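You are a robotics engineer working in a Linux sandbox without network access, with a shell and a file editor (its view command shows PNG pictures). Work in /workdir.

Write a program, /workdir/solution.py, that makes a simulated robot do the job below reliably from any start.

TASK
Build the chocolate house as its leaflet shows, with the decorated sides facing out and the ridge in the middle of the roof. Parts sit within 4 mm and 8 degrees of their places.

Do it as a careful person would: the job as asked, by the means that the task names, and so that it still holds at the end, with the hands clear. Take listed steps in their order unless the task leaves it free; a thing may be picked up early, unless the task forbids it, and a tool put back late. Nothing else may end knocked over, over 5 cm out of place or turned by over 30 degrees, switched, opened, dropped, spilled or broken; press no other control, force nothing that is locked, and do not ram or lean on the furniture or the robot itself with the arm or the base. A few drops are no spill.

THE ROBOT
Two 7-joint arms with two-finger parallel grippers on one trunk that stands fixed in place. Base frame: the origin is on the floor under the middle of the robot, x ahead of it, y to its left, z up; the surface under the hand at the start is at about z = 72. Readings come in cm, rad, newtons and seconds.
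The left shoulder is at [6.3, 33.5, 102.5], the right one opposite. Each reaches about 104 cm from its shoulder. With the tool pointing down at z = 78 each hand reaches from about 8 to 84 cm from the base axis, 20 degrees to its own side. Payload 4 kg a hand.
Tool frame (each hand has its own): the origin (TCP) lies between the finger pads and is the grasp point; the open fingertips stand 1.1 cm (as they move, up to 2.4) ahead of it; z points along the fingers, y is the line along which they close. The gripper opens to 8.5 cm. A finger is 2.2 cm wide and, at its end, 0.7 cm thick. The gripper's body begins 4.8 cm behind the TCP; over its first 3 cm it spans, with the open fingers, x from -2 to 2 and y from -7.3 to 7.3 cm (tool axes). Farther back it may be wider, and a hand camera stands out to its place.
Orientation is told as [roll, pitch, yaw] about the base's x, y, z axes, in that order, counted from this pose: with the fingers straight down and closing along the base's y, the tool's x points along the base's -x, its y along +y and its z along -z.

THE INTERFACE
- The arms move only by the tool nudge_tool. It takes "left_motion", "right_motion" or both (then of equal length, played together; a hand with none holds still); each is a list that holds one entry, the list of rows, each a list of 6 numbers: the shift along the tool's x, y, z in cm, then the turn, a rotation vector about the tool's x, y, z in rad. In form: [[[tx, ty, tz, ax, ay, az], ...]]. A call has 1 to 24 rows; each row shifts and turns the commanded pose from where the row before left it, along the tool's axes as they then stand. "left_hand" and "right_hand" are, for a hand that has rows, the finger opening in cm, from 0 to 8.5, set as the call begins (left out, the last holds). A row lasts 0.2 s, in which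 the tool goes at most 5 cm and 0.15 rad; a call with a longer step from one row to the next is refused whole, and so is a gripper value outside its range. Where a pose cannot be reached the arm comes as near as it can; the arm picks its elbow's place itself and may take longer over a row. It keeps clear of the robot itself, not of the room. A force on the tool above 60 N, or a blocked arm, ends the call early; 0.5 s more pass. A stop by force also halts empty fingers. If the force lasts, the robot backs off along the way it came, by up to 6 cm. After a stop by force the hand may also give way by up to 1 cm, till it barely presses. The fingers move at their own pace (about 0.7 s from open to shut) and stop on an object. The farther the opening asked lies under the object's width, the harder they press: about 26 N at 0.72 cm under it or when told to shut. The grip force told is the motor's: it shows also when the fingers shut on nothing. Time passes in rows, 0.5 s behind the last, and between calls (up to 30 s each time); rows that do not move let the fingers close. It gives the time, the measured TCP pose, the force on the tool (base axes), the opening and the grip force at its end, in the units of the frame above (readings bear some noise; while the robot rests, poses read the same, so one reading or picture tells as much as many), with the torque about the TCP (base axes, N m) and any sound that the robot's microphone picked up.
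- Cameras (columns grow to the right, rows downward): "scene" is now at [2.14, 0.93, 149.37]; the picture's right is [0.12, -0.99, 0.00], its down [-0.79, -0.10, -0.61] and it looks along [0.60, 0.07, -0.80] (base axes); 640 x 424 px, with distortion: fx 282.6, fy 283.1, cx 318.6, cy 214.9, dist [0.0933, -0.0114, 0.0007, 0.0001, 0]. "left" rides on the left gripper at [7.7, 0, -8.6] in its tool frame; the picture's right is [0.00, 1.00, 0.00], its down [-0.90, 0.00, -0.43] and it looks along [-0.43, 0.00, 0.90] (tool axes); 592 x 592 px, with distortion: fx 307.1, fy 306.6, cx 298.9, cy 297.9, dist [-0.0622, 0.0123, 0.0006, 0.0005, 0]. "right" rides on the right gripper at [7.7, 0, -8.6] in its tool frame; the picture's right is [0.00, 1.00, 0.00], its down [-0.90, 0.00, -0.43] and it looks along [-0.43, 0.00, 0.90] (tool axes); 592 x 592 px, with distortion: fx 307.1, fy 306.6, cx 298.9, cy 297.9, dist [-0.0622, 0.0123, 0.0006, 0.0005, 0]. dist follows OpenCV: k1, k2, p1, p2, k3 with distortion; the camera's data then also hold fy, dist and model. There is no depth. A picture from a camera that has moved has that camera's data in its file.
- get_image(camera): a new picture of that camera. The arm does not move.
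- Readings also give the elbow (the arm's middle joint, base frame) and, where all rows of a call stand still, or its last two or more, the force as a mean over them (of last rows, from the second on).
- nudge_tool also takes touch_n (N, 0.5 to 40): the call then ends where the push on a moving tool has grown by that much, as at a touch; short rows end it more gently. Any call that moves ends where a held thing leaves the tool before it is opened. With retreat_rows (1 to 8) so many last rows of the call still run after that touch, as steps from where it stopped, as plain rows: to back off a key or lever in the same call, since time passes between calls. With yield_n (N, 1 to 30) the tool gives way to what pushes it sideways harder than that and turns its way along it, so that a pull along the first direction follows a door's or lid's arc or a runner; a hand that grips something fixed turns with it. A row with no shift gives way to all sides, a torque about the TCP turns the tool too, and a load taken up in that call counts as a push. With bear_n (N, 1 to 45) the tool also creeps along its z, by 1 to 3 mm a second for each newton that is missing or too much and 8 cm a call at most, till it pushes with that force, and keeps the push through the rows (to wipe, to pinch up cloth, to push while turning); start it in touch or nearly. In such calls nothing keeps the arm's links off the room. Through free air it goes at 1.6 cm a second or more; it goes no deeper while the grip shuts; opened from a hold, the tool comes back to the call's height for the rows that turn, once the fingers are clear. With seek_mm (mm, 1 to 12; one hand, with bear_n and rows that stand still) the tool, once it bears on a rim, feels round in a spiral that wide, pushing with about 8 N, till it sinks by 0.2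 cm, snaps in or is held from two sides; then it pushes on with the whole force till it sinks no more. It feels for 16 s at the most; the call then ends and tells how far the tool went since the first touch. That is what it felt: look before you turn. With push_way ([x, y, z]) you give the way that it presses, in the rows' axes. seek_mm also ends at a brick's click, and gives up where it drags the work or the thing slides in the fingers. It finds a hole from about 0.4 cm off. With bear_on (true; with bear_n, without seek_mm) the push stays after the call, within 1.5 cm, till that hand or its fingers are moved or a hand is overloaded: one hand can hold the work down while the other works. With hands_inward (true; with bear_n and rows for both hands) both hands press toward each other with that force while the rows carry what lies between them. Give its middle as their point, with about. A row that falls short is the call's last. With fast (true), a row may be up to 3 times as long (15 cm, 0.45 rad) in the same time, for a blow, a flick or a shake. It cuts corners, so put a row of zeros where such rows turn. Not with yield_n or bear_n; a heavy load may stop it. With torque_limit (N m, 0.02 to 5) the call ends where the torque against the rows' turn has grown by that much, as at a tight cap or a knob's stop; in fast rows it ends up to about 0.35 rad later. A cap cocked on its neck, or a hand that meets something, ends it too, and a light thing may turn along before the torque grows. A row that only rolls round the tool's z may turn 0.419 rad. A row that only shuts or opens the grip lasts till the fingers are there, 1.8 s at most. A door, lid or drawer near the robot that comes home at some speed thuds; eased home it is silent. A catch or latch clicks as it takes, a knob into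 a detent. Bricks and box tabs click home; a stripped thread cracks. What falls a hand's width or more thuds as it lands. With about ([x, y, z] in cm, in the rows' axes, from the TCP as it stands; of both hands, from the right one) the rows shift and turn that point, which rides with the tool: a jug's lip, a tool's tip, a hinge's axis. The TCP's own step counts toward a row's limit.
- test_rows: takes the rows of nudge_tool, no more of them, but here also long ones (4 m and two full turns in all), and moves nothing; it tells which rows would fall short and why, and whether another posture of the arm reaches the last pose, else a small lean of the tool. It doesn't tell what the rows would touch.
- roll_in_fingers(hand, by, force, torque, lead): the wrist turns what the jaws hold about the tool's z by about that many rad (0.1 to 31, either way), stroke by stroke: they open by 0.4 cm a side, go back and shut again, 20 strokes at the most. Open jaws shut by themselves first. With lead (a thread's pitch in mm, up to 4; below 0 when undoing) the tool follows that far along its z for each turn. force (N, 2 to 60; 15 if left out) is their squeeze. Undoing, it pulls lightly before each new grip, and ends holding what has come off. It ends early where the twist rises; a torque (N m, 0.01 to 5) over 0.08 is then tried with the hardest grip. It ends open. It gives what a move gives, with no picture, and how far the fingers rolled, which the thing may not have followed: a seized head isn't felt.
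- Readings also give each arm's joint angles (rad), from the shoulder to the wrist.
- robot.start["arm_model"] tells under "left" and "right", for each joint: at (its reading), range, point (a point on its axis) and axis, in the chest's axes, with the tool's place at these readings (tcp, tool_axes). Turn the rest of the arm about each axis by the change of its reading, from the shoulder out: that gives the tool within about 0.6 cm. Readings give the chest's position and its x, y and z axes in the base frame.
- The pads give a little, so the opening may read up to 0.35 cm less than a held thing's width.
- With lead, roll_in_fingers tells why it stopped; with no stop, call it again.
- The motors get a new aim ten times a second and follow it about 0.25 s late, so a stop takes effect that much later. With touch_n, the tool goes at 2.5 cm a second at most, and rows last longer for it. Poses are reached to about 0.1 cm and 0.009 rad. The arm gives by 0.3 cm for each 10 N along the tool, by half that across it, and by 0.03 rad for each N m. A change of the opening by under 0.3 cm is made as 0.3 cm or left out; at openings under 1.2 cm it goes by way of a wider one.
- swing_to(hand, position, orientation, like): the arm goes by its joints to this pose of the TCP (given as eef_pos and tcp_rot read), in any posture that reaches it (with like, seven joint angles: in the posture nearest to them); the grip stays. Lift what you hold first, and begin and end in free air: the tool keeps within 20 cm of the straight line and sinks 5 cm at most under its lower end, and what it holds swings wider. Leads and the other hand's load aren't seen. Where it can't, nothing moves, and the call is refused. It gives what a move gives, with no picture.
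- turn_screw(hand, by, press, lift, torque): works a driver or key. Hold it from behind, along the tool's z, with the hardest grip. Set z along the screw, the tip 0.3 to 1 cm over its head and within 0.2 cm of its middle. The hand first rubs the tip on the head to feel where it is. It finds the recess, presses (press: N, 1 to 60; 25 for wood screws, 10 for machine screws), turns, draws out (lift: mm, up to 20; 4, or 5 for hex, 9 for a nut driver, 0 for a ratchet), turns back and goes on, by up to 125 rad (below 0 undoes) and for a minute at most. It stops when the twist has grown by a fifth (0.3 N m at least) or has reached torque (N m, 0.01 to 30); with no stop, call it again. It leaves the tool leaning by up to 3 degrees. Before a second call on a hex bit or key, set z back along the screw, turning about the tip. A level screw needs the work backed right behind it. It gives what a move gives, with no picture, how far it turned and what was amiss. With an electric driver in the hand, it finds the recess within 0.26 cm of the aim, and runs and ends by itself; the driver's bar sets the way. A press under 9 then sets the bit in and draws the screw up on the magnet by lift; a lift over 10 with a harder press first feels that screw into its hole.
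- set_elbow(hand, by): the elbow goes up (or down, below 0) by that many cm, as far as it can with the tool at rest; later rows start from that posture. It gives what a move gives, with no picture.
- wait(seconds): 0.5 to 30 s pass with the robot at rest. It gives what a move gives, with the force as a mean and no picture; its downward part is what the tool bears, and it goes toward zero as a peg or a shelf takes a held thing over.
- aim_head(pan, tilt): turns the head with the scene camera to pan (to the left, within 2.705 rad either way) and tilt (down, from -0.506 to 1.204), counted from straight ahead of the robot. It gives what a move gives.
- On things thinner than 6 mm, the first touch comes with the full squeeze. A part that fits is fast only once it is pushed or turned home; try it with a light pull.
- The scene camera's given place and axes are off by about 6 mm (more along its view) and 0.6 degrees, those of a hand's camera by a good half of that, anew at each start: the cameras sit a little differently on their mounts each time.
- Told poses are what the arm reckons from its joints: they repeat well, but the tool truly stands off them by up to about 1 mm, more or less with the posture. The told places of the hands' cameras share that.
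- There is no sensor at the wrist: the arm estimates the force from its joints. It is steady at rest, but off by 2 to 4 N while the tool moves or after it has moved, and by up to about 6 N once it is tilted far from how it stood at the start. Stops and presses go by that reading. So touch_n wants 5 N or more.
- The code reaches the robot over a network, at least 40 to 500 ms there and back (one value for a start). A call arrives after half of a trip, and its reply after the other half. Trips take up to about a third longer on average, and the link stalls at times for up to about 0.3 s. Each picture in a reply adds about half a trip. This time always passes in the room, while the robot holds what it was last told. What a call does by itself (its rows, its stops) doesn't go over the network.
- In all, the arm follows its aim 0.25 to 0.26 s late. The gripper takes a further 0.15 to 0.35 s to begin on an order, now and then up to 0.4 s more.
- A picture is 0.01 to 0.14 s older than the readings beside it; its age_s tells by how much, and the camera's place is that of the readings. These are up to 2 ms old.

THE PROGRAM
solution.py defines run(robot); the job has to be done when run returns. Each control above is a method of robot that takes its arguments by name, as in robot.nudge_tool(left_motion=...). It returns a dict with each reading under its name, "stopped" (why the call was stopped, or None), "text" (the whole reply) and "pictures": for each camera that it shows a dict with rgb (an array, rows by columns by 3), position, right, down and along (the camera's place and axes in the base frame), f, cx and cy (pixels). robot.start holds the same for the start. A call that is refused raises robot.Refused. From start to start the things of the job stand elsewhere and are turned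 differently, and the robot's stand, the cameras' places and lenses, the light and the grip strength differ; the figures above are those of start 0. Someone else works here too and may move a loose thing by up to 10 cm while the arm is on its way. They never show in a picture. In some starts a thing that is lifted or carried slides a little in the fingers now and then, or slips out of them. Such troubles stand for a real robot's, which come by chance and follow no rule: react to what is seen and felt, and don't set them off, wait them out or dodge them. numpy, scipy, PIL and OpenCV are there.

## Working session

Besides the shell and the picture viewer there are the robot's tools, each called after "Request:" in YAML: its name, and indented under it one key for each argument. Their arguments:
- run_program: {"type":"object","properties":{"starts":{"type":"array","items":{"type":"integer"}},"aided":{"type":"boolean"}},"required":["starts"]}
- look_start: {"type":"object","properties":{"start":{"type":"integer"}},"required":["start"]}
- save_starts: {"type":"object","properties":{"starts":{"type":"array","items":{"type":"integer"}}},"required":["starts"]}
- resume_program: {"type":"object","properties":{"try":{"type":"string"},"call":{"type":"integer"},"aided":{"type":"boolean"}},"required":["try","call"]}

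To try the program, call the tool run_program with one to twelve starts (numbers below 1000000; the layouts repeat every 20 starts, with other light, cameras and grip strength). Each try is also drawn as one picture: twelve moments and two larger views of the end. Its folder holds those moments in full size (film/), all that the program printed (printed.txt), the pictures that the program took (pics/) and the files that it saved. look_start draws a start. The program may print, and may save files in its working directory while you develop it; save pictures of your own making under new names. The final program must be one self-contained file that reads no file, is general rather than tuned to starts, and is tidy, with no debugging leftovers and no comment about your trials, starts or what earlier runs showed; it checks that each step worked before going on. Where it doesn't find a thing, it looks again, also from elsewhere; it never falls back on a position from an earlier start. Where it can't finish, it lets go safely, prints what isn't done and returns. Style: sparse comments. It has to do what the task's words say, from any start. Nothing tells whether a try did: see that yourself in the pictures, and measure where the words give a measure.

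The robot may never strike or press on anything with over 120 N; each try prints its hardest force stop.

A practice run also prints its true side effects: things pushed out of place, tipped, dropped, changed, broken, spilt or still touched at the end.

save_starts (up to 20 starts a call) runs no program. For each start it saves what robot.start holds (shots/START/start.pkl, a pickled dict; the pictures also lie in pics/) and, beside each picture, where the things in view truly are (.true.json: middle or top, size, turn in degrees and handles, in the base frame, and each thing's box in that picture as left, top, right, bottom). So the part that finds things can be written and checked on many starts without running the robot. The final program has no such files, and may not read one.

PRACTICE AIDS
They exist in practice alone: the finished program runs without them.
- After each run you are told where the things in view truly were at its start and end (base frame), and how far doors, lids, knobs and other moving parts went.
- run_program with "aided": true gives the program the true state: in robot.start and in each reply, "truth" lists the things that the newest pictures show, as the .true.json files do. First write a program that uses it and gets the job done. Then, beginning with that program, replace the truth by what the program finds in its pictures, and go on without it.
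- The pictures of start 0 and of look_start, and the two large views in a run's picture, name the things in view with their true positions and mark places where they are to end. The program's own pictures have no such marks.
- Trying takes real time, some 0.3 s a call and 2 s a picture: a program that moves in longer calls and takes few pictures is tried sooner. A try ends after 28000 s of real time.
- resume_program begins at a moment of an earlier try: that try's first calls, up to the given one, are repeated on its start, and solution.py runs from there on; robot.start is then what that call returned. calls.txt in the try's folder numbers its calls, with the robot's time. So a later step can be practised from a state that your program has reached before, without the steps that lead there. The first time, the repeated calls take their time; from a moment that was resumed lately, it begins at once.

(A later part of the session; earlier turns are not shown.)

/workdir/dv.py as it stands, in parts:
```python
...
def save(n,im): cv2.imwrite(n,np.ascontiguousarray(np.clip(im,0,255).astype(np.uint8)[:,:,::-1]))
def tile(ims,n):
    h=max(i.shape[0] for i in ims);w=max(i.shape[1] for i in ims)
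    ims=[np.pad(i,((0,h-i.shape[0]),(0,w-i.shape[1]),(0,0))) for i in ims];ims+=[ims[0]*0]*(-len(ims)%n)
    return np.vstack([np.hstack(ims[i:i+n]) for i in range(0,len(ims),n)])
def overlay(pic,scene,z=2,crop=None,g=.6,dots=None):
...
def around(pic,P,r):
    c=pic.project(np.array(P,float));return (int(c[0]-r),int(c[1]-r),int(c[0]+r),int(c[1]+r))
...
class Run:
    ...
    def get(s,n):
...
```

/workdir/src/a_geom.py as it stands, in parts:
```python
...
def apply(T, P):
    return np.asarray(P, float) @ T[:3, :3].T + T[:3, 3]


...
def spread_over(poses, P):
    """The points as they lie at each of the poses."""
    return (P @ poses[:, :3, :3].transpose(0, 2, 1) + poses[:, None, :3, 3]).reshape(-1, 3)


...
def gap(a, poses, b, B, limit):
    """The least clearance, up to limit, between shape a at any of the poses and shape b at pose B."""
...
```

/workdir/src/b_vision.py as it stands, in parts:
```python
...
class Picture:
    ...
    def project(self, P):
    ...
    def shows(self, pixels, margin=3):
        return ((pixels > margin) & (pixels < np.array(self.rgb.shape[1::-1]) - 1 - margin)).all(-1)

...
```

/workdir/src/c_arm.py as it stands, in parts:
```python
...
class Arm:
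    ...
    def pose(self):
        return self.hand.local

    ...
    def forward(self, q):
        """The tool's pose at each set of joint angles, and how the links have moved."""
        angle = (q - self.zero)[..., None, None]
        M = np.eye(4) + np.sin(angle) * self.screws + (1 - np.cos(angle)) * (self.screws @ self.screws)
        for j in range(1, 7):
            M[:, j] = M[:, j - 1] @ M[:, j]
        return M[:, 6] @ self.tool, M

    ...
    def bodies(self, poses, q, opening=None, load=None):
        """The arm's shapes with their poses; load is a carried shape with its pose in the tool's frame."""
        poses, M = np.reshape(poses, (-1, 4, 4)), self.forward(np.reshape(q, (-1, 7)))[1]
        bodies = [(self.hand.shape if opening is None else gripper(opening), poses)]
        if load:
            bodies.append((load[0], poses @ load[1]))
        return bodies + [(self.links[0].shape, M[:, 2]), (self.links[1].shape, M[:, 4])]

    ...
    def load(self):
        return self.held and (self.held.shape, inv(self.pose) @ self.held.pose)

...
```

```bash
cd /workdir; ls runs/005_start2/pics | head -20; ls runs/004_start1 runs/004_start1/pics | head -120; cat runs/005_start2/printed.txt | head -60
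```

```text
000_left.json
000_left.png
000_right.json
000_right.png
000_scene.json
000_scene.png
008_scene.json
008_scene.png
010_left.json
010_left.png
013_left.json
013_left.png
015_left.json
015_left.png
019_right.json
019_right.png
022_right.json
022_right.png
024_right.json
024_right.png
runs/004_start1:
calls.txt
door_face.pkl
door_far.pkl
door_open.pkl
door_own.pkl
door_pose.pkl
door_side.pkl
fence_face.pkl
fence_far.pkl
fence_open.pkl
fence_own.pkl
fence_pose.pkl
fence_side.pkl
film
film.png
gable_face.pkl
gable_far.pkl
gable_open.pkl
gable_own.pkl
gable_pose.pkl
gable_side.pkl
pics
printed.txt
slab_face.pkl
slab_far.pkl
slab_open.pkl
slab_own.pkl
slab_pose.pkl
slab_side.pkl
solution.py
tree_face.pkl
tree_far.pkl
tree_open.pkl
tree_own.pkl
tree_pose.pkl
tree_side.pkl
wall_face.pkl
wall_far.pkl
wall_open.pkl
wall_own.pkl
wall_pose.pkl
wall_side.pkl

runs/004_start1/pics:
000_left.json
000_left.png
000_right.json
000_right.png
000_scene.json
000_scene.png
008_right.json
008_right.png
015_right.json
015_right.png
016_left.json
016_left.png
019_left.json
019_left.png
023_left.json
023_left.png
040_right.json
040_right.png
047_right.json
047_right.png
048_left.json
048_left.png
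051_left.json
051_left.png
055_left.json
055_left.png
073_left.json
073_left.png
080_left.json
080_left.png
081_right.json
081_right.png
084_right.json
084_right.png
088_right.json
088_right.png
103_left.json
103_left.png
110_left.json
110_left.png
111_right.json
111_right.png
114_right.json
114_right.png
117_right.json
117_right.png
132_left.json
132_left.png
138_left.json
138_left.png
139_right.json
139_right.png
143_right.json
143_right.png
146_right.json
146_right.png
161_left.json
161_left.png
167_left.json
167_left.png
168_right.json
168_right.png
171_right.json
171_right.png
174_right.json
174_right.png
[263] trouble in put the tree does not go in
Traceback (most recent call last):
  File "solution.py", line 1230, in run
    try: _run(_Robot(robot))
         ~~~~^^^^^^^^^^^^^^^
  File "solution.py", line 1136, in run
    Builder(robot).build()
    ~~~~~~~~~~~~~~~~~~~~^^
  File "solution.py", line 1128, in build
    self.put(plan, None)
    ~~~~~~~~^^^^^^^^^^^^
  File "solution.py", line 1196, in g
    try: r = f(*a, **k)
             ~^^^^^^^^^
  File "solution.py", line 1092, in put
    raise Trouble(f"the {part.name} does not go in")
<run_path>.Trouble: the tree does not go in

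DEV calls 263 pics 93 sim 461s real 674s cpu 50s
```

View /workdir/runs/005_start2/film.png

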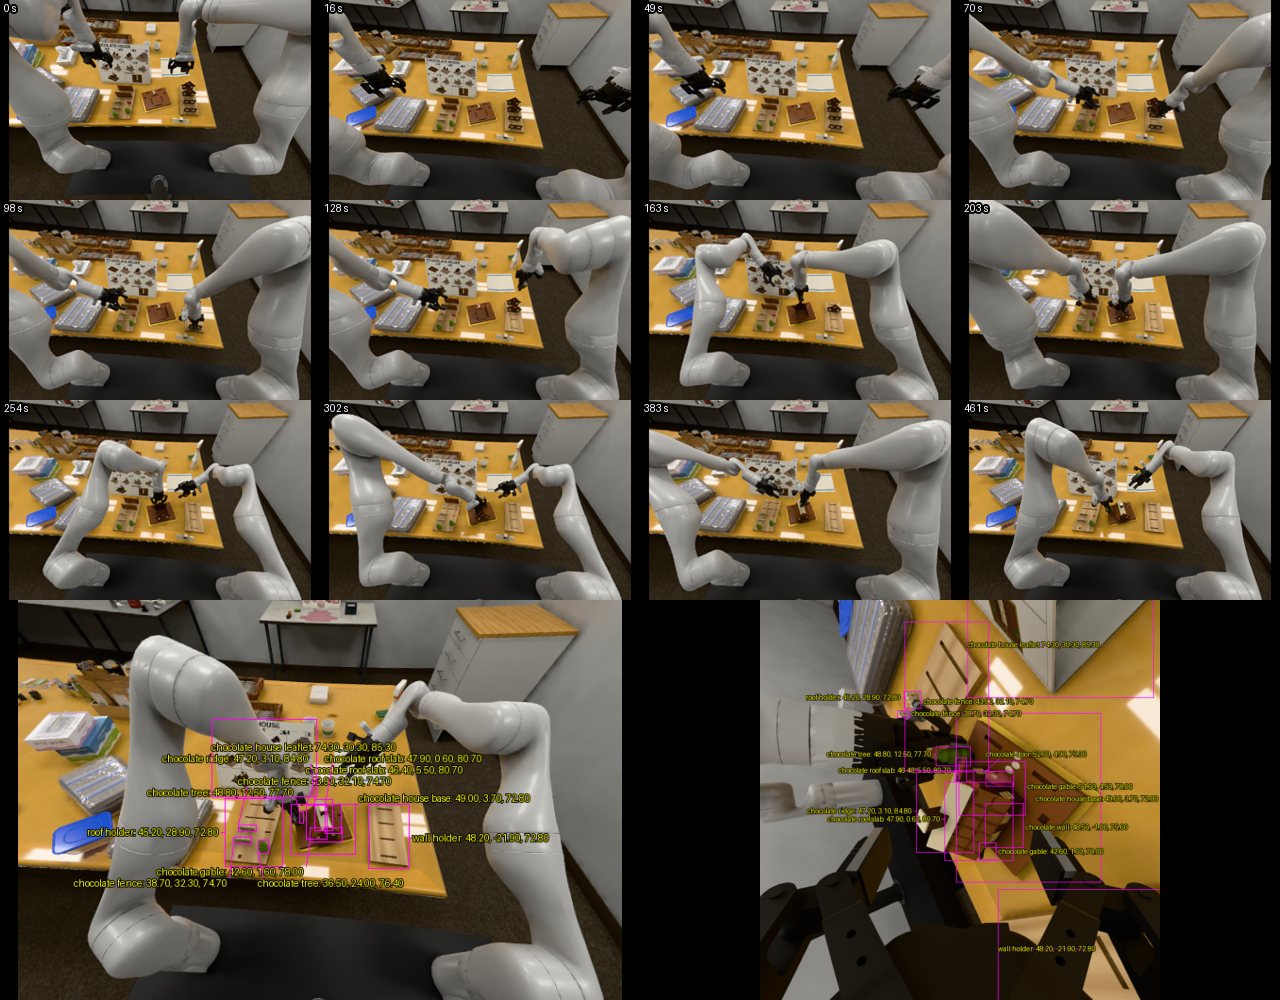

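View /workdir/start0/pics/000_scene.png

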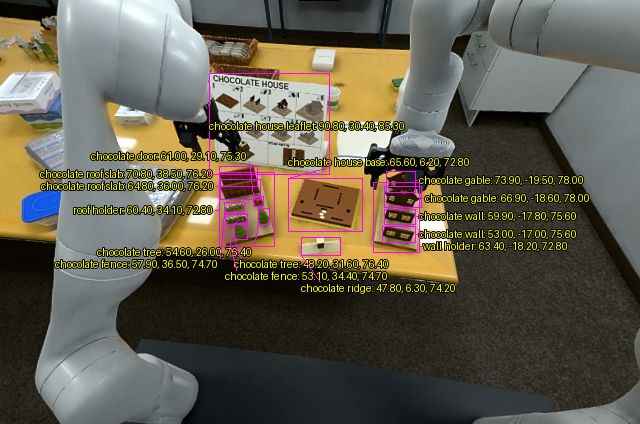

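```bash
cd /workdir; cat > g1.py <<'E'
from dv import *
r=Run('005_start2')
# for all fits with 2 pictures: show the observer picture with only hand overlay
seen=set();ims=[]
for n,(tag,d) in r.snaps.items():
    if tag!='fit':continue
    k=r.get(n)
    if len(k['pictures'])<2:continue
    hands=[t for t in k['scene'] if t.name=='hand']
    for p in k['pictures']:
        for h in hands:
            dist=norm(h.pose[:3,3]-p.pose[:3,3])
            c=apply(h.pose,(0,0,-8))
            px=p.project(c)
            if dist>15 and p.shows(px,60) and (c-p.pose[:3,3])@p.pose[:3,2]>5:
                e=apply(inv(h.pose),p.pose[:3,3])
                key=tuple((e/4).round())
                if key in seen:continue
                seen.add(key);print(len(ims),n,p.idx,e)
                ims.append(overlay(p,[h],1.5,around(p,c,160),.45))
save('v/a.png',tile(ims[:9],3))
E
python3 g1.py
```

```text
0 22 11 [  1.11 -30.82 -11.84]
1 40 19 [  0.8  -29.93 -11.27]
2 44 21 [  0.09 -30.39 -14.22]
3 58 27 [22.92 19.8  -6.58]
4 62 29 [20.17 23.19 -9.87]
5 76 35 [21.66 36.37 -7.15]
6 80 37 [20.19 32.64 -9.9 ]
7 94 43 [-7.41 27.48 -5.23]
8 98 45 [-6.13 24.08 -8.24]
9 112 50 [16.29 17.55 13.61]
10 116 52 [15.87 15.12 14.92]
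11 116 53 [ -2.87 -20.82   9.84]
12 120 55 [15.95 18.28 15.96]
13 148 67 [17.5  17.53 -1.51]
14 152 69 [18.3  17.55 -4.31]
15 156 70 [18.58 17.52 -1.64]
16 166 75 [-27.4   13.44  -9.96]
17 167 75 [-27.55  13.33 -10.03]
18 174 79 [-28.71  13.41 -15.16]
19 191 87 [-27.13  13.34 -18.  ]
```

View /workdir/v/a.png

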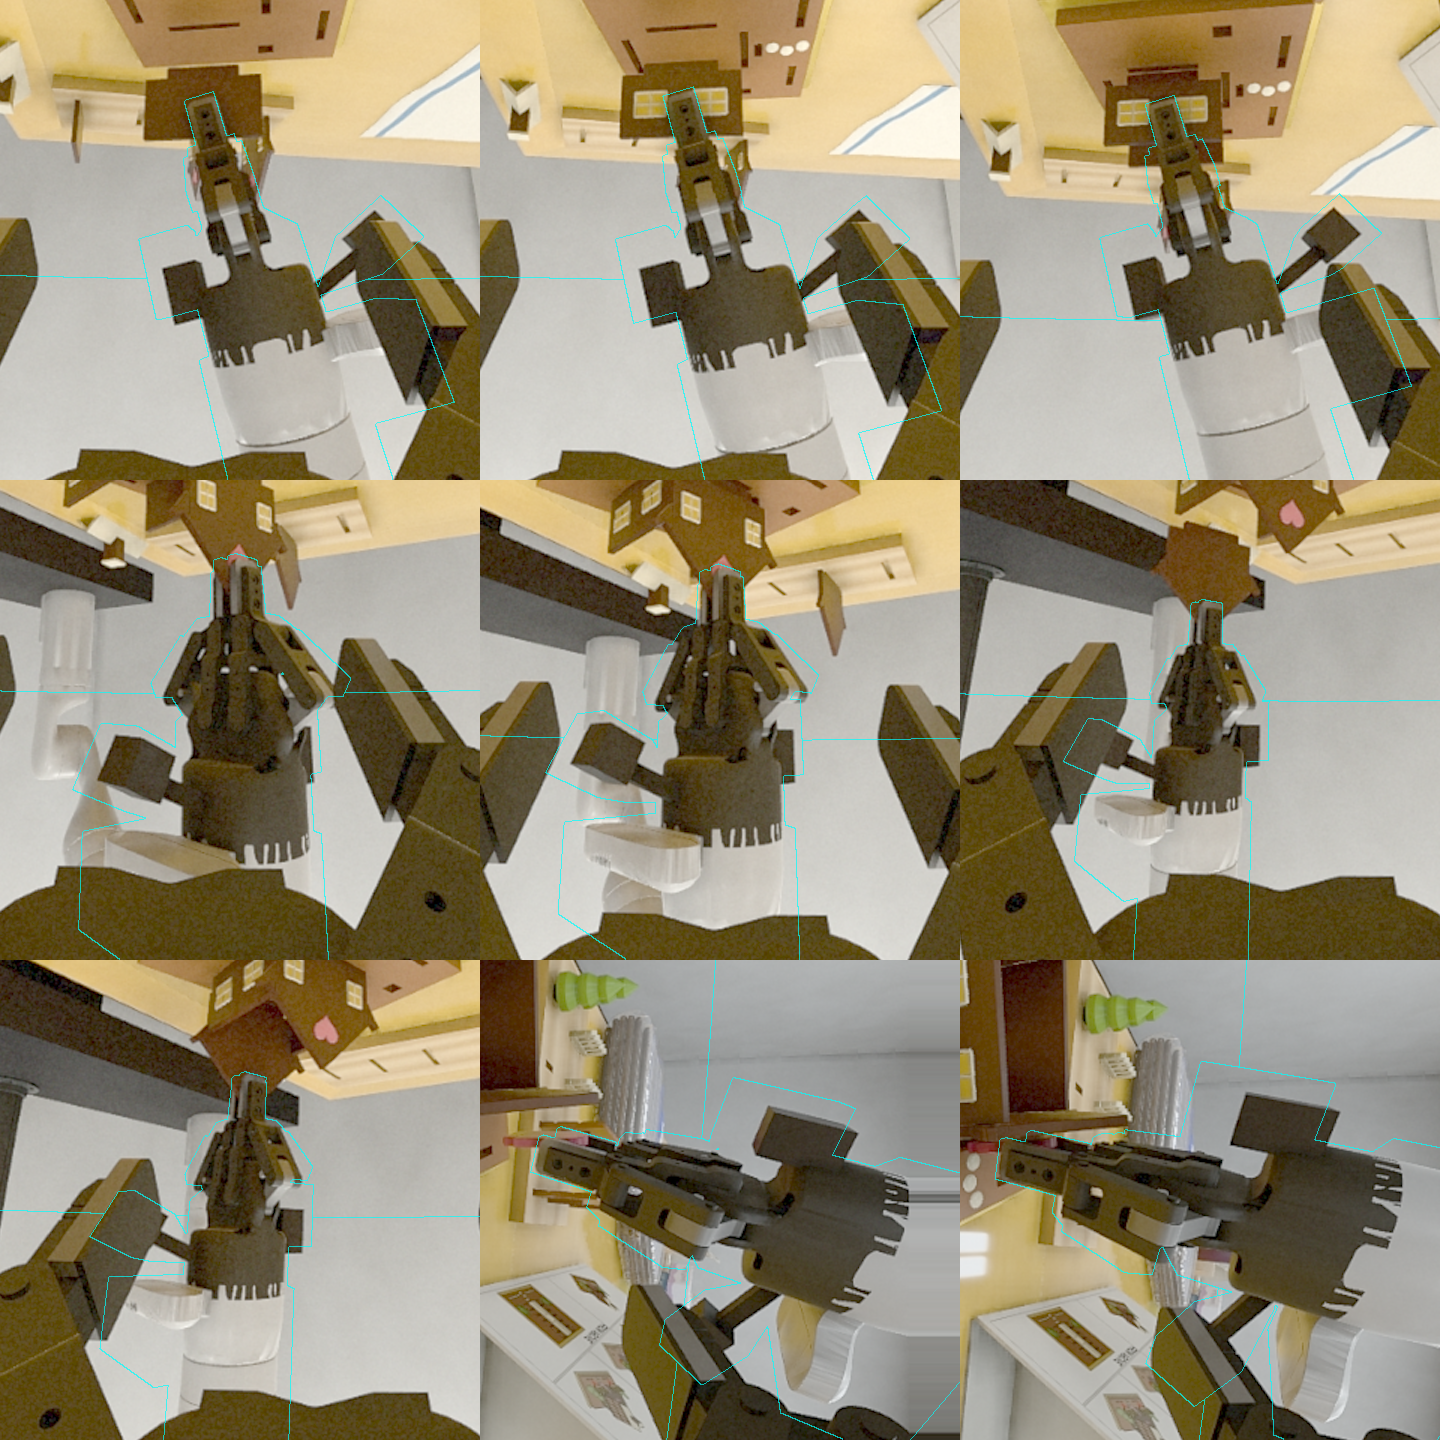

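```bash
cd /workdir; tail -40 runs/005_start3/log.txt | cut -c1-260; cat runs/005_start3/printed.txt | tail -5; tail -12 runs/005_start3/calls.txt | cut -c1-400
```

```text
[24 72s]   travel left [48.01  6.48 83.94] q [-0.08  0.9  -0.08  2.03 -1.5   1.03  1.45]
[25 77s]     nudge l 18 [48.38  6.94 84.3 ] q [-0.07  0.87 -0.06  2.03 -1.5   1.03  1.42] w 8.51 F [-0.5, 4.8, 11.6]  
[26 78s]     swing l  [48.2   6.74 84.34] q [-0.07  0.87 -0.06  2.03 -1.5   1.02  1.42] w 8.51 F [0.7, 4.3, 8.3]  
[27 80s]     nudge l 2 [48.25  6.84 84.39] q [-0.07  0.87 -0.06  2.03 -1.49  1.03  1.43] w 8.51 F [0.3, 1.3, 1.8] stopped in row 2 (left hand): the force on the tool changed by as much as was asked; the commanded pose now lies on the row's line, as far along a
[27 80s] TROUBLE in travel the left hand touched something
[27 80s] Traceback (most recent call last):
  File "solution.py", line 1230, in run
    try: _run(_Robot(robot))
         ~~~~^^^^^^^^^^^^^^^
  File "solution.py", line 1136, in run
    Builder(robot).build()
    ~~~~~~~~~~~~~~~~~~~~^^
  File "solution.py", line 1126, in build
    self.take(plan, plan.seat)
    ~~~~~~~~~^^^^^^^^^^^^^^^^^
  File "solution.py", line 1196, in g
    try: r = f(*a, **k)
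             ~^^^^^^^^^
  File "solution.py", line 1017, in take
    self.post_watcher(plan, seat)
    ~~~~~~~~~~~~~~~~~^^^^^^^^^^^^
  File "solution.py", line 1056, in post_watcher
    self.watch(arm.other, plan.part, seat.hover, end[:3, 1], keep_off)
    ~~~~~~~~~~^^^^^^^^^^^^^^^^^^^^^^^^^^^^^^^^^^^^^^^^^^^^^^^^^^^^^^^^
  File "solution.py", line 1196, in g
    try: r = f(*a, **k)
             ~^^^^^^^^^
  File "solution.py", line 948, in watch
    return self.travel(arm, T, q, 8.5)
           ~~~~~~~~~~~^^^^^^^^^^^^^^^^
  File "solution.py", line 1196, in g
    try: r = f(*a, **k)
             ~^^^^^^^^^
  File "solution.py", line 909, in travel
    self.creep(arm, goal)
    ~~~~~~~~~~^^^^^^^^^^^
  File "solution.py", line 913, in creep
    raise Trouble(f"the {arm.side} hand touched something")
<run_path>.Trouble: the left hand touched something

  File "solution.py", line 913, in creep
    raise Trouble(f"the {arm.side} hand touched something")
<run_path>.Trouble: the left hand touched something

DEV calls 27 pics 7 sim 80s real 86s cpu 3s
16 51.4 s swing_to
17 51.9 s get_image
18 55.1 s nudge_tool
19 55.5 s get_image
20 59.1 s nudge_tool
21 61.7 s swing_to
22 62.0 s get_image
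23 67.9 s nudge_tool
24 72.3 s nudge_tool
25 77.2 s nudge_tool
26 78.3 s swing_to
27 79.7 s nudge_tool
```

```bash
cd /workdir; sed -n 1,140p runs/005_start2/log.txt | cut -c1-230
```

```text
[1 5s]     nudge l 23 [ 37.09  47.86 104.78] q [-0.08  0.1   0.41  1.76 -0.04  1.29  0.05] w 8.52 F [0.7, -0.3, -1.2]  
[2 11s]     nudge r 24 [ 48.02 -35.69 102.06] q [-0.1   0.32 -0.1   1.57  0.1   1.29  1.13] w 8.52 F [1.0, 1.5, -1.8]  
[3 15s]     nudge r 18 [ 37.13 -47.86 104.74] q [-0.25  0.1   0.23  1.76 -0.02  1.29  0.02] w 8.52 F [-0.5, 1.3, -1.3]  
[5 16s]   travel left [43.21  7.73 91.34] q [ 0.55  0.29 -0.05  2.1   0.02  0.38 -1.31]
[6 21s]     nudge l 17 [43.23  7.74 91.26] q [ 0.68  0.29  0.11  2.1  -0.09  0.38 -1.21] w 8.52 F [-2.2, -0.2, -0.4]  
[7 21s]  fit#3 pics [2] 0.2s base 895/961 | base [ 0.07 -0.3  -0.08] [-0.   0.3  0. ]
[7 21s]   travel left [43.21  7.73 91.34] q [ 0.52  0.29 -0.08  2.09  0.05  0.38 -0.03]
[8 24s]     nudge l 10 [43.22  7.74 91.34] q [ 0.38  0.3  -0.26  2.09  0.2   0.38 -0.17] w 8.52 F [-1.7, -0.5, -0.2]  
[9 24s]  fit#5 pics [3] 0.2s base 962/1007 | base [-0.35  0.11 -0.02] [ 0.3 -0.1 -0. ]
[9 24s]   travel left [43.21  7.73 91.34] q [ 0.49  0.29 -0.12  2.09  0.08  0.38  1.25]
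[10 27s]     nudge l 11 [43.21  7.71 91.36] q [ 0.1   0.35 -0.61  2.07  0.52  0.44  0.84] w 8.52 F [-2.5, 0.3, -1.0]  
[11 27s]  fit#7 pics [4] 0.2s base 896/898 | base [ 0.01  0.33 -0.18] [-0.1 -0.5  0.1]
[11 27s] MOUNT left [0.13 0.48 0.01] [ 0.3 -0.3 -0.3]
[12 32s]     nudge l 19 [ 36.91  47.92 104.66] q [-0.43  0.09  0.02  1.76 -0.    1.28  0.  ] w 8.52 F [-0.4, 1.1, -2.0]  
[12 32s]   travel right [43.68 -0.91 91.34] q [ 0.6   0.38 -0.12  1.96  0.1   0.43  1.23]
[13 37s]     nudge r 19 [43.53 -0.87 91.38] q [ 0.39  0.4  -0.41  1.96  0.4   0.46  0.95] w 8.52 F [1.2, -2.1, -1.5]  
[14 37s]  fit#9 pics [5] 0.1s base 648/648 | base [ 0.37  0.21 -0.65] [ 0.4 -0.1  0.1]
[14 37s]   travel right [43.68 -0.91 91.34] q [ 0.63  0.37 -0.09  1.96  0.07  0.43 -0.05]
[15 40s]     nudge r 10 [43.65 -0.85 91.38] q [ 0.64  0.37 -0.08  1.96  0.05  0.44 -0.04] w 8.52 F [1.4, 0.5, 0.1]  
[16 40s]  fit#11 pics [6] 0.2s base 698/699 | base [-0.   -0.42 -0.49] [ 0.3 -0.1  0.1]
[16 40s]   travel right [43.68 -0.91 91.34] q [ 0.66  0.37 -0.05  1.96  0.03  0.43 -1.33]
[17 43s]     nudge r 10 [43.69 -1.02 91.34] q [ 0.9   0.37  0.27  1.96 -0.27  0.46 -1.04] w 8.52 F [1.1, 0.7, -0.9]  
[18 43s]  fit#13 pics [7] 0.2s base 698/698 | base [-0.44 -0.12 -0.47] [ 0.1 -0.2 -0.1]
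[18 43s] MOUNT right [ 0.11  0.56 -0.42] [ 0.   0.2 -0.1]
[19 49s]     nudge r 24 [ 39.57 -45.24 103.41] q [ 0.08  0.12  0.51  1.78 -0.09  1.23  0.  ] w 8.52 F [1.8, 0.5, -1.4]  
[20 50s]     nudge r 1 [ 36.98 -47.93 104.6 ] q [ 0.03  0.09  0.54  1.78 -0.05  1.28  0.07] w 8.52 F [1.6, 0.0, -0.8]  
[20 50s] TAKE wall right cost 0.6 lean 0 at [ 44.7  -21.78  73.6 ] grip [0.65 0.   4.43] [-0.26  0.   -0.97] [-0. -1. -0.] q [ 0.03  0.64 -0.05  2.06 -0.53  0.47 -1.19] -> [ 0.58  1.   -0.05  1.17 -0.03  1.24 -0.27]
[20 50s]   travel right [ 44.68 -22.43  90.29] q [ 0.13  0.38  0.09  1.95 -0.4   0.84 -1.38]
[21 54s]     nudge r 12 [ 44.69 -22.38  90.24] q [ 0.43  0.4   0.49  1.95 -0.58  0.92 -1.2 ] w 1.96 F [0.6, 1.4, -0.9]  
[21 54s]   travel left [44.96 18.09 92.49] q [-0.24  0.48 -0.02  2.11 -1.1   0.99 -0.67]
[22 59s]     nudge l 17 [44.92 18.04 92.47] q [-0.28  0.48 -0.08  2.11 -1.08  0.96 -0.7 ] w 8.52 F [-1.5, -0.5, -0.4]  
[22 59s]   watch 4.6s [42.87 29.39 92.4 ]
[23 59s]  fit#16 pics [8] 0.2s older 213/245 wall 83/83 wall 64/64 gable 155/185 gable 152/190 | holder [-0.05 -0.16 -0.03] [-0.1  0.1  0.3]
[24 60s]     nudge r 3 [ 44.59 -22.39  86.27] q [ 0.39  0.47  0.45  2.   -0.66  0.82 -1.11] w 1.96 F [2.0, 0.6, 1.2]  
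[25 64s]     nudge r 18 [ 44.63 -22.36  77.93] q [ 0.3   0.65  0.33  2.08 -0.88  0.61 -0.86] w 1.96 F [1.4, 1.5, 0.1]  
[26 64s]  fit#18 pics [9] 0.2s older 134/148 wall 37/57 wall 67/68 gable 70/100 gable 31/40 | holder [-0.   -0.01  0.05] [-0.1 -0.  -0.1]
[27 66s]     nudge r 1 [ 44.48 -22.39  78.14] q [ 0.3   0.64  0.33  2.08 -0.88  0.61 -0.86] w 1.96 F [1.3, 0.9, -0.1]  
[28 68s]     nudge r 4 [ 44.49 -22.4   78.13] q [ 0.3   0.65  0.34  2.07 -0.87  0.62 -0.87] w 0.6 F [1.3, -0.1, -0.4]  
[29 69s]     nudge r 3 [ 44.46 -22.4   79.67] q [ 0.33  0.61  0.36  2.07 -0.83  0.66 -0.92] w 0.6 F [0.7, 0.4, -1.6]  
[29 69s] PUT wall base [-4.2  2.   0. ] q [ 0.58  1.   -0.05  1.17 -0.03  1.24 -0.27]
[29 69s]   travel right [49.11 -1.34 82.22] q [ 0.57  0.94 -0.05  1.14 -0.03  1.32 -0.27]
[30 70s]     nudge r 2 [ 44.51 -22.4   82.18] q [ 0.36  0.56  0.41  2.05 -0.76  0.72 -0.99] w 0.6 F [-0.1, 0.8, -0.6]  
[31 75s]     nudge r 19 [49.01 -1.33 81.99] q [ 0.63  0.94  0.07  1.15 -0.12  1.32 -0.21] w 0.6 F [1.3, 1.9, 0.1]  
[33 75s]  fit#22 pics [10, 11] 0.3s base 1532/1625 | base [ 0.02 -0.08  0.03] [ 0.4 -0.2 -0.1]; slack [-0.04  0.03 -0.06] [-0.1 -0.  -0.5]
[33 75s]  fit#23 pics [10, 11] 0.1s wall 74/89 | pads [ 0.01  0.01 -0.22] [ 0.3  0.2 -0.3]
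[34 78s]     nudge r 7 [48.96 -0.72 79.32] q [ 0.64  0.98  0.09  1.15 -0.15  1.28 -0.2 ] w 0.6 F [1.4, 0.8, -1.2]  
[36 78s]  fit#26 pics [12, 13] 0.3s base 1407/1507 | base [-0.04  0.   -0.01] [ 0.4 -0.2  0. ]; slack [-0.06  0.01  0.  ] [-0.1  0.  -0.5]
[36 78s]  fit#27 pics [12, 13] 0.1s wall 74/97 | pads [ 0.02 -0.02  0.24] [-0.  -0.2  0.1]
[37 79s]     nudge r 1 [48.98 -0.8  79.44] q [ 0.64  0.98  0.09  1.15 -0.15  1.28 -0.19] w 0.6 F [1.1, -0.2, -1.3]  
[38 82s]     nudge r 7 [48.97 -0.78 78.18] q [ 0.64  1.    0.09  1.15 -0.15  1.27 -0.2 ] w 0.6 F [0.9, 1.0, -0.4]  
[39 83s]     nudge r 4 [48.97 -0.78 78.17] q [ 0.64  1.    0.09  1.15 -0.15  1.26 -0.2 ] w 2.0 F [0.8, 0.4, -0.4]  
[40 86s]     nudge r 8 [49.02 -0.78 82.51] q [ 0.64  0.94  0.09  1.12 -0.14  1.35 -0.21] w 2.0 F [1.4, 0.7, -1.1]  
[42 86s]  fit#30 pics [14, 15] 0.3s base 1482/1541 | base [ 0.   -0.13 -0.04] [-0.  -0.2 -0.2]; slack [ 0.05  0.05 -0.02] [ 0.5 -0.1  0.1]
[42 86s]  fit#31 pics [14, 15] 0.1s wall 150/154 | wall [-0.02 -0.07 -0.09] [-0.3 -0.1  0.1]
[42 86s] TAKE wall right cost 0.6 lean 0 at [ 37.54 -21.51  73.66] grip [-0.65  0.    4.43] [ 0.26  0.   -0.97] [0. 1. 0.] q [ 0.53  0.63 -0.04  2.09  0.42  0.62  0.61] -> [ 0.7   1.06 -0.06  1.01 -0.06  1.31 -0.39]
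[42 86s]   travel right [ 37.57 -20.86  90.35] q [ 0.46  0.37 -0.13  1.96  0.31  0.99  0.76]
[43 88s]     nudge r 2 [48.95 -0.77 84.97] q [ 0.64  0.91  0.09  1.1  -0.14  1.4  -0.21] w 2.0 F [-0.7, 1.9, -2.0]  
[44 91s]     nudge r 12 [ 37.57 -20.85  90.27] q [ 0.47  0.36 -0.12  1.97  0.31  0.98  0.76] w 2.0 F [2.4, -0.1, -1.8]  
[44 91s]   travel left [42.5  26.13 92.48] q [-0.45  0.49  0.01  2.1  -0.94  1.11 -0.6 ]
[45 92s]     nudge l 3 [42.51 26.15 92.5 ] q [-0.45  0.49  0.01  2.1  -0.94  1.11 -0.6 ] w 8.52 F [-0.6, 0.1, -0.4]  
[45 92s]   watch 2.1s [40.43 37.5  92.4 ]
[46 92s]  fit#34 pics [16] 0.1s older 193/244 wall 63/64 gable 147/184 gable 77/91 | holder [ 0.    0.01 -0.06] [-0.3 -0.   0. ]
[47 94s]     nudge r 2 [ 37.58 -20.88  86.23] q [ 0.48  0.45 -0.11  2.02  0.34  0.87  0.72] w 2.0 F [0.4, 0.2, -2.1]  
[48 98s]     nudge r 17 [ 37.64 -20.82  78.01] q [ 0.52  0.63 -0.05  2.08  0.42  0.62  0.61] w 2.0 F [1.6, -0.4, -0.2]  
[49 98s]  fit#36 pics [17] 0.1s older 148/168 wall 64/68 gable 56/78 | holder [ 0.04  0.06 -0.01] [-0.2  0.1  0.1]
[50 100s]     nudge r 4 [ 37.63 -20.83  78.  ] q [ 0.52  0.63 -0.05  2.08  0.43  0.62  0.61] w 0.6 F [1.6, -0.2, -0.4]  
[51 102s]     nudge r 3 [ 37.62 -20.84  79.53] q [ 0.51  0.59 -0.07  2.08  0.41  0.67  0.63] w 0.6 F [1.1, 1.2, -3.0]  
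[51 102s] PUT wall base [4.2 2.  0. ] q [ 0.7   1.06 -0.06  1.01 -0.06  1.31 -0.39]
[51 102s]   travel right [46.34  7.83 82.1 ] q [ 0.71  1.02 -0.06  0.97 -0.06  1.39 -0.41]
[52 103s]     nudge r 2 [ 37.61 -20.94  81.99] q [ 0.49  0.54 -0.09  2.06  0.39  0.74  0.66] w 0.6 F [2.3, 0.3, -2.5]  
[53 106s]     nudge r 13 [46.45  7.93 89.98] q [ 0.76  0.94  0.07  0.86 -0.15  1.58 -0.37] w 0.6 F [0.7, 0.4, -0.9]  
[54 110s]     nudge r 16 [46.31  7.76 82.05] q [ 0.76  1.01  0.06  0.98 -0.16  1.4  -0.36] w 0.6 F [1.1, 0.8, -0.7]  
[56 110s]  fit#40 pics [18, 19] 0.4s base 1295/1427 wall 56/82 | base [-0.02  0.1  -0.01] [ 0.2 -0.1  0.1]; slack [-0.06 -0.   -0.01] [-0.1  0.  -0.3]
[56 110s]  fit#41 pics [18, 19] 0.1s wall 153/159 | pads [ 0.05  0.04 -0.06] [ 0.1  0.2 -0.3]
[57 113s]     nudge r 7 [46.38  7.2  79.26] q [ 0.75  1.04  0.06  1.   -0.15  1.34 -0.35] w 0.6 F [1.4, 1.6, -3.0]  
[59 113s]  fit#44 pics [20, 21] 0.3s base 1131/1251 wall 71/94 | base [-0.01  0.04  0.02] [ 0.3 -0.1  0. ]; slack [-0.07  0.03 -0.02] [-0.2  0.  -0.4]
[59 113s]  fit#45 pics [20, 21] 0.1s wall 140/155 | pads [-0.02 -0.02  0.03] [ 0.1 -0.5 -0. ]
[60 115s]     nudge r 1 [46.39  7.23 79.41] q [ 0.75  1.04  0.06  1.01 -0.15  1.34 -0.34] w 0.6 F [0.5, 2.0, -2.8]  
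[61 117s]     nudge r 7 [46.32  7.25 78.14] q [ 0.76  1.05  0.06  1.02 -0.15  1.31 -0.35] w 0.6 F [0.4, 0.2, -0.4]  
[62 119s]     nudge r 4 [46.32  7.23 78.12] q [ 0.76  1.05  0.06  1.02 -0.15  1.31 -0.35] w 2.0 F [0.5, 0.1, 0.0]  
[63 121s]     nudge r 8 [46.29  7.17 82.34] q [ 0.76  1.    0.06  1.   -0.15  1.39 -0.36] w 2.0 F [0.8, 1.4, -0.5]  
[65 121s]  fit#48 pics [22, 23] 0.3s base 1174/1300 wall 96/125 | base [ 0.03 -0.13 -0.08] [-0.  -0.2 -0.2]; slack [ 0.01 -0.06  0.01] [ 0.3 -0.1  0.1]
[65 121s]  fit#49 pics [22, 23] 0.1s wall 224/226 | wall [ 0.02  0.01 -0.1 ] [ 0.3  0.1 -0.3]
[65 121s] TAKE gable right cost 0.4 lean 0 at [ 58.6  -22.18  73.56] grip [0.   0.   9.11] [ 0.  0. -1.] [-0. -1. -0.] q [ 0.21  0.76  0.02  1.47 -0.02  0.91 -1.78] -> [ 0.64  0.87 -0.08  1.25  0.07  1.03  1.16]
[65 121s]   travel right [ 58.64 -22.19  94.68] q [ 0.21  0.62  0.02  1.32 -0.02  1.21 -1.79]
[66 124s]     nudge r 2 [46.3   7.23 84.84] q [ 0.76  0.97  0.06  0.97 -0.14  1.44 -0.36] w 2.0 F [-1.1, 0.2, -2.1]  
[67 128s]     nudge r 15 [ 58.63 -22.27  94.56] q [ 0.52  0.66  0.59  1.33 -0.38  1.26 -1.51] w 2.0 F [0.1, 1.0, -0.7]  
[67 128s]   travel left [61.32 21.26 93.6 ] q [-0.18  1.09 -0.18  0.75 -0.53  1.8  -0.98]
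[68 131s]     nudge l 11 [61.3  21.21 93.56] q [-0.15  1.09 -0.07  0.75 -0.62  1.83 -0.94] w 8.52 F [-0.7, 0.9, -1.6]  
[68 131s]   watch 3.3s [67.06 31.2  93.42]
[69 131s]  fit#52 pics [24] 0.1s older 348/349 gable 103/106 gable 94/96 | holder [-0.03 -0.04 -0.01] [-0.2 -0.1 -0.1]
[70 133s]     nudge r 2 [ 58.6  -22.23  90.6 ] q [ 0.53  0.7   0.58  1.4  -0.39  1.17 -1.5 ] w 2.0 F [-0.2, 0.6, -0.8]  
[71 137s]     nudge r 17 [ 58.59 -22.08  82.7 ] q [ 0.51  0.81  0.55  1.48 -0.46  0.99 -1.44] w 2.0 F [1.0, -0.3, -1.3]  
[72 137s]  fit#54 pics [25] 0.1s older 131/145 gable 49/78 gable 48/50 | holder [ 0.   -0.03 -0.  ] [-0.2  0.1  0.1]
[73 139s]     nudge r 4 [ 58.61 -22.08  82.74] q [ 0.51  0.81  0.55  1.49 -0.46  0.99 -1.44] w 0.6 F [1.1, -0.3, -1.2]  
[74 140s]     nudge r 3 [ 58.56 -22.14  84.26] q [ 0.52  0.78  0.56  1.47 -0.45  1.02 -1.45] w 0.6 F [1.0, -0.7, -2.8]  
[74 140s] PUT gable base [ 0.  -2.7  0. ] q [ 0.64  0.87 -0.08  1.25  0.07  1.03  1.16]
[74 140s]   travel right [55.33  3.06 86.85] q [ 0.59  0.87 -0.08  1.1   0.06  1.18  1.22]
[75 141s]     nudge r 2 [ 58.55 -22.14  86.73] q [ 0.52  0.75  0.57  1.45 -0.43  1.07 -1.47] w 0.6 F [1.4, 0.7, -1.9]  
[76 147s]     nudge r 24 [57.32 -7.97 85.76] q [ 0.48  0.81  0.06  1.25 -0.04  1.12 -0.05] w 0.6 F [0.0, 0.0, -1.5]  
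[77 151s]     nudge r 19 [55.4   3.14 86.94] q [ 0.49  0.88 -0.29  1.1   0.23  1.18  1.12] w 0.6 F [-0.5, 0.8, -1.6]  
[79 151s]  fit#58 pics [26, 27] 0.4s base 1262/1334 wall 181/213 wall 113/125 | base [ 0.02  0.13 -0.02] [ 0.3 -0.   0.2]; slack [-0.06 -0.11 -0.04] [-0.3  0.  -0.3]
[79 151s]  fit#59 pics [26, 27] 0.1s gable 141/155 | pads [-0.07 -0.02 -0.04] [ 0.3  0.3 -0.1]
[80 155s]     nudge r 11 [51.48  4.49 84.1 ] q [ 0.54  0.87 -0.29  1.22  0.24  1.08  1.05] w 0.6 F [-0.8, 1.1, -0.6]  
[82 155s]  fit#62 pics [28, 29] 0.4s base 1105/1199 wall 188/252 wall 58/58 | base [ 0.02 -0.01  0.  ] [ 0.2  0.  -0. ]; slack [-0.09 -0.11 -0.06] [-0.3  0.  -0.2]
[82 155s]  fit#63 pics [28, 29] 0.1s gable 156/164 | pads [0.05 0.05 0.04] [-0.1  0.1  0.2]
[83 157s]     nudge r 1 [51.48  4.49 84.17] q [ 0.55  0.87 -0.28  1.22  0.25  1.08  1.03] w 0.6 F [-0.5, 0.6, -2.0]  
[84 159s]     nudge r 7 [51.47  4.48 82.81] q [ 0.55  0.89 -0.28  1.24  0.26  1.05  1.03] w 0.6 F [0.9, -0.9, -0.5]  
[85 161s]     nudge r 4 [51.46  4.48 82.8 ] q [ 0.55  0.89 -0.28  1.24  0.26  1.05  1.03] w 2.0 F [0.9, -0.7, -0.9]  
[86 163s]     nudge r 7 [51.46  4.51 86.79] q [ 0.55  0.84 -0.29  1.19  0.24  1.14  1.04] w 2.0 F [0.6, -0.7, -2.8]  
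[88 163s]  fit#66 pics [30, 31] 0.3s base 1205/1297 wall 163/225 wall 77/77 | base [-0.06 -0.09 -0.09] [-0.1 -0.1 -0.1]; slack [-0.07  0.07  0.09] [0.1 0.4 0.3]
[88 163s]  fit#67 pics [30, 31] 0.1s gable 193/233 | gable [-0.03  0.03 -0.09] [0.3 0.1 0.2]
[88 163s] TAKE gable right cost 0.5 lean 0 at [ 51.53 -21.95  73.59] grip [0.   0.   9.11] [ 0.  0. -1.] [0. 1. 0.] q [ 0.19  0.64 -0.06  1.73  0.05  0.77  1.27] -> [ 0.69  0.7  -0.1   1.61  0.09  0.83  1.06]
[88 163s]   travel right [ 51.56 -21.97  94.7 ] q [ 0.19  0.47 -0.07  1.58  0.03  1.1   1.28]
[89 165s]     nudge r 2 [51.44  4.51 89.29] q [ 0.55  0.81 -0.3   1.16  0.24  1.2   1.05] w 2.0 F [-0.4, 0.7, -2.2]  
[90 168s]     nudge r 8 [ 51.66 -22.07  94.69] q [ 0.06  0.49 -0.26  1.57  0.13  1.11  1.2 ] w 2.0 F [2.0, 1.2, -2.5]  
[90 168s]   watch 0.3s [67.04 31.2  93.43]
[91 168s]  fit#70 pics [32] 0.1s older 389/391 gable 98/98 | holder [-0.01 -0.    0.01] [-0.3  0.1  0. ]
[92 169s]     nudge r 2 [ 51.59 -21.98  90.68] q [ 0.07  0.54 -0.25  1.63  0.14  1.    1.18] w 2.0 F [1.3, 0.7, -1.3]  
[93 174s]     nudge r 17 [ 51.57 -21.99  82.69] q [ 0.09  0.66 -0.22  1.73  0.18  0.79  1.14] w 2.0 F [0.5, 0.9, 0.1]  
[94 174s]  fit#72 pics [33] 0.1s older 273/296 gable 47/50 | holder [-0.04  0.04  0.03] [-0.2 -0.1  0. ]
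[95 175s]     nudge r 1 [ 51.61 -21.88  82.71] q [ 0.1   0.66 -0.21  1.72  0.19  0.79  1.13] w 2.0 F [0.2, 1.4, -2.1]  
[96 177s]     nudge r 4 [ 51.61 -21.89  82.72] q [ 0.1   0.66 -0.21  1.72  0.19  0.79  1.13] w 0.6 F [1.1, 2.0, -1.7]  
[97 178s]     nudge r 3 [ 51.66 -21.89  84.25] q [ 0.09  0.63 -0.22  1.71  0.18  0.83  1.14] w 0.6 F [0.8, 1.8, -3.5]  
[97 178s] PUT gable base [0.  6.7 0. ] q [ 0.69  0.7  -0.1   1.61  0.09  0.83  1.06]
[97 178s]   travel right [39.54 -1.11 86.75] q [ 0.69  0.57 -0.11  1.71  0.08  0.87  1.06]
[98 179s]     nudge r 2 [ 51.63 -21.9   86.75] q [ 0.1   0.59 -0.21  1.68  0.16  0.89  1.16] w 0.6 F [1.2, 0.5, -1.2]  
[99 181s]     nudge r 6 [40.15 -4.5  86.79] q [ 0.47  0.56 -0.33  1.77  0.23  0.85  0.99] w 0.6 F [1.5, -0.4, -1.8]  
[100 183s]     nudge r 7 [39.52 -1.13 86.8 ] q [ 0.54  0.59 -0.33  1.71  0.23  0.89  0.93] w 0.6 F [0.9, 0.2, -1.7]  
[102 183s]  fit#76 pics [34, 35] 0.5s base 1037/1093 wall 149/170 wall 74/80 gable 229/276 | base [ 0.04  0.05 -0.14] [-0.2  0.2  0. ]; slack [-0.1  -0.07 -0.02] [-0.1  0.   0.1]
[102 183s]  fit#77 pics [34, 35] 0.1s gable 107/124 | pads [-0.07  0.02  0.08] [0.2 0.2 0.1]
[103 187s]     nudge r 11 [42.45  1.59 83.94] q [ 0.59  0.7  -0.29  1.6   0.27  0.88  0.9 ] w 0.6 F [1.3, -0.9, -0.6]  
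[105 187s]  fit#80 pics [36, 37] 0.4s base 949/1002 wall 186/244 wall 36/39 gable 205/251 | base [ 0.01  0.02 -0.05] [-0.1  0.1  0. ]; slack [-0.07 -0.05 -0.07] [-0.2 -0.   0. ]
[105 187s]  fit#81 pics [36, 37] 0.1s gable 78/85 | pads [0.09 0.04 0.  ] [-0.1 -0.8  0.1]
[106 189s]     nudge r 1 [42.58  1.55 84.11] q [ 0.56  0.7  -0.31  1.59  0.26  0.89  0.93] w 0.6 F [1.9, 0.2, -1.9]  
[107 191s]     nudge r 7 [42.43  1.55 82.86] q [ 0.57  0.72 -0.3   1.61  0.27  0.85  0.92] w 0.6 F [1.3, 1.1, -0.1]  
[108 193s]     nudge r 4 [42.46  1.55 82.85] q [ 0.57  0.72 -0.3   1.61  0.27  0.85  0.92] w 2.0 F [0.6, 0.7, 0.9]  
[109 195s]     nudge r 7 [42.43  1.46 86.81] q [ 0.55  0.66 -0.33  1.57  0.25  0.95  0.94] w 2.0 F [-0.5, -0.9, -0.8]  
[111 195s]  fit#84 pics [38, 39] 0.4s base 1073/1107 wall 146/170 wall 46/50 gable 219/267 | base [-0.07 -0.06 -0.11] [-0.2 -0.   0. ]; slack [0.08 0.11 0.08] [ 0.2 -0.  -0. ]
[111 195s]  fit#85 pics [38, 39] 0.1s gable 105/111 | gable [ 0.04 -0.03 -0.07] [-0.5 -0.9  0.5]
```

```bash
cd /workdir; cat > g2.py <<'E'
from dv import *
r=Run('005_start3')
n=[n for n,(t,d) in r.snaps.items() if t=='take'][-1]
k=r.get(n);b=k['b'];a=b.arms[0]
q=np.array([-0.07,0.87,-0.06,2.03,-1.49,1.03,1.43])
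T=a.forward(q[None])[0][0];print(T)
for s,P in a.bodies(T,q,8.5):
    W=spread_over(P,s.corners);print('low',W[W[:,2].argmin()])
    for t in b.things:
        g=gap(s,P,t.shape,t.pose,9)
        if g<9:print('  ',t.name,round(g,1),t.pose[:3,3])
print(a.points,a.axes, a.tool)
E
python3 g2.py; ls runs/005_start3/film; cat runs/005_start3/log.txt | head -30 | tail -8 | cut -c1-200; python3 -c "
import json
for t in json.load(open('/workdir/shots/3/pics/000_scene.true.json'))['things']: print(t)"
```

```text
[[ 0.99 -0.09  0.08 48.25]
 [ 0.03 -0.48 -0.88  6.9 ]
 [ 0.12  0.87 -0.48 84.44]
 [ 0.    0.    0.    1.  ]]
low [48.06  9.21 79.32]
   base 5.0 [48.82 -4.91 73.71]
low [ 8.22 32.98 95.76]
low [43.26 34.89 92.88]
[[  6.    33.    89.64]
 [  5.98  33.54 102.48]
 [ 12.17  34.44 122.58]
 [ 18.04  34.18 142.79]
 [ 34.57  21.95 139.32]
 [ 43.14  15.99 137.5 ]
 [ 43.13  15.98 120.76]] [[ 0.    0.   -1.  ]
 [-0.04  1.    0.  ]
 [ 0.3   0.01  0.96]
 [ 0.54  0.83 -0.18]
 [ 0.81 -0.56 -0.17]
 [ 0.57  0.82  0.  ]
 [-0.    0.   -1.  ]] [[ -1.    -0.    -0.    43.13]
 [ -0.     1.    -0.    15.98]
 [  0.     0.    -1.   106.55]
 [  0.     0.     0.     1.  ]]
00_0s.png
01_6s.png
02_16s.png
03_22s.png
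04_22s.png
05_28s.png
06_44s.png
07_51s.png
08_59s.png
09_68s.png
10_77s.png
11_80s.png
[19 55s]  fit#11 pics [6] 0.1s base 948/1007 | base [-0.24  0.03  0.28] [-0.1  0.1  0. ]
[19 55s]   travel right [42.96 -8.78 91.33] q [ 0.54  0.27 -0.05  2.12  0.03  0.37 -1.33]
[20 59s]     nudge r 12 [42.9  -8.72 91.31] q [ 1.04  0.29  0.57  2.14 -0.45  0.41 -0.86] w 8.51 F [0.7, -0.8, -1.6]  
[21 62s]     swing r  [42.99 -8.75 91.36] q [ 0.55  0.27 -0.03  2.12  0.01  0.37 -1.32] w 8.51 F [0.6, -0.3, -0.1]  
[22 62s]  fit#13 pics [7] 0.2s base 909/964 | base [-0.01  0.2   0.33] [ 0.4  0.5 -0.2]
[22 62s] MOUNT right [ 0.04 -0.07  0.25] [0.1 0.3 0.2]
[23 68s]     nudge r 19 [ 37.31 -47.92 104.66] q [-0.26  0.1   0.21  1.75 -0.02  1.29  0.02] w 8.51 F [-0.9, -2.8, 2.7]  
[23 68s] TAKE wall right cost 0.2 lean 0 at [ 41.43 -32.12  73.6 ] grip [0.   0.   4.41] [ 0.  0. -1.] [0. 1. 0.] q [-0.02  0.58 -0.06  2.15  0.08  0.41  1.26] -> [ 0.41  0.79 -0.12  1.62  0.13  0.74 
{'name': 'chocolate house base', 'centre': [48.9, -4.9, 72.8], 'size': [22.6, 18.6, 1.7], 'yaw': -90.0, 'tilt': 0, 'foot_top_z': [72.0, 73.7], 'box': [223, 200, 319, 279]}
{'name': 'chocolate gable', 'centre': [62.0, -36.4, 78.0], 'size': [11.8, 0.6, 10.4], 'yaw': -102.0, 'tilt': 0, 'foot_top_z': [72.8, 83.2], 'box': [338, 148, 377, 173]}
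{'name': 'chocolate gable', 'centre': [55.1, -35.0, 78.0], 'size': [11.8, 0.6, 10.4], 'yaw': -102.0, 'tilt': 0, 'foot_top_z': [72.8, 83.2], 'box': [342, 167, 383, 190]}
{'name': 'chocolate wall', 'centre': [48.3, -33.5, 75.6], 'size': [8.6, 0.6, 5.7], 'yaw': -102.0, 'tilt': 0, 'foot_top_z': [72.8, 78.5], 'box': [351, 195, 383, 209]}
{'name': 'chocolate wall', 'centre': [41.4, -32.1, 75.6], 'size': [8.6, 0.6, 5.7], 'yaw': -102.0, 'tilt': 0, 'foot_top_z': [72.8, 78.5], 'box': [356, 216, 389, 230]}
{'name': 'chocolate door', 'centre': [41.8, 12.9, 75.3], 'size': [2.8, 0.6, 5.1], 'yaw': -99.0, 'tilt': 0, 'foot_top_z': [72.8, 77.9], 'box': [196, 268, 212, 278]}
{'name': 'chocolate tree', 'centre': [34.7, 13.6, 76.4], 'size': [3.6, 3.6, 7.3], 'yaw': -99.0, 'tilt': 0, 'foot_top_z': [72.8, 80.1], 'box': [196, 291, 215, 311]}
{'name': 'chocolate tree', 'centre': [32.2, 21.7, 76.4], 'size': [3.6, 3.6, 7.3], 'yaw': -99.0, 'tilt': 0, 'foot_top_z': [72.8, 80.1], 'box': [157, 314, 179, 334]}
{'name': 'chocolate fence', 'centre': [43.0, 20.8, 74.7], 'size': [6.2, 0.6, 3.8], 'yaw': -99.0, 'tilt': 0, 'foot_top_z': [72.8, 76.6], 'box': [155, 274, 186, 285]}
{'name': 'chocolate fence', 'centre': [37.8, 21.6, 74.7], 'size': [6.2, 0.6, 3.8], 'yaw': -99.0, 'tilt': 0, 'foot_top_z': [72.8, 76.6], 'box': [152, 294, 185, 307]}
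{'name': 'chocolate roof slab', 'centre': [55.0, 15.8, 76.2], 'size': [12.0, 1.1, 6.9], 'yaw': -99.0, 'tilt': 0, 'foot_top_z': [72.8, 79.7], 'box': [155, 220, 212, 242]}
{'name': 'chocolate roof slab', 'centre': [48.6, 16.7, 76.2], 'size': [12.0, 1.1, 6.9], 'yaw': -99.0, 'tilt': 0, 'foot_top_z': [72.8, 79.7], 'box': [153, 242, 212, 263]}
{'name': 'chocolate ridge', 'centre': [32.8, -7.6, 74.2], 'size': [3.9, 12.0, 4.4], 'yaw': -151.0, 'tilt': 0, 'foot_top_z': [72.0, 76.4], 'box': [273, 264, 317, 307]}
{'name': 'wall holder', 'centre': [51.7, -34.3, 72.8], 'size': [13.0, 26.0, 1.6], 'yaw': -102.0, 'tilt': 0, 'foot_top_z': [72.0, 73.6], 'box': [334, 163, 396, 241]}
{'name': 'roof holder', 'centre': [43.9, 17.4, 72.8], 'size': [15.0, 28.0, 1.6], 'yaw': -99.0, 'tilt': 0, 'foot_top_z': [72.0, 73.6], 'box': [147, 224, 220, 341]}
{'name': 'chocolate house leaflet', 'centre': [72.3, 19.1, 85.3], 'size': [42.0, 19.3, 26.5], 'yaw': -87.0, 'tilt': 0, 'foot_top_z': [72.0, 98.5], 'box': [16, 84, 250, 245]}
```

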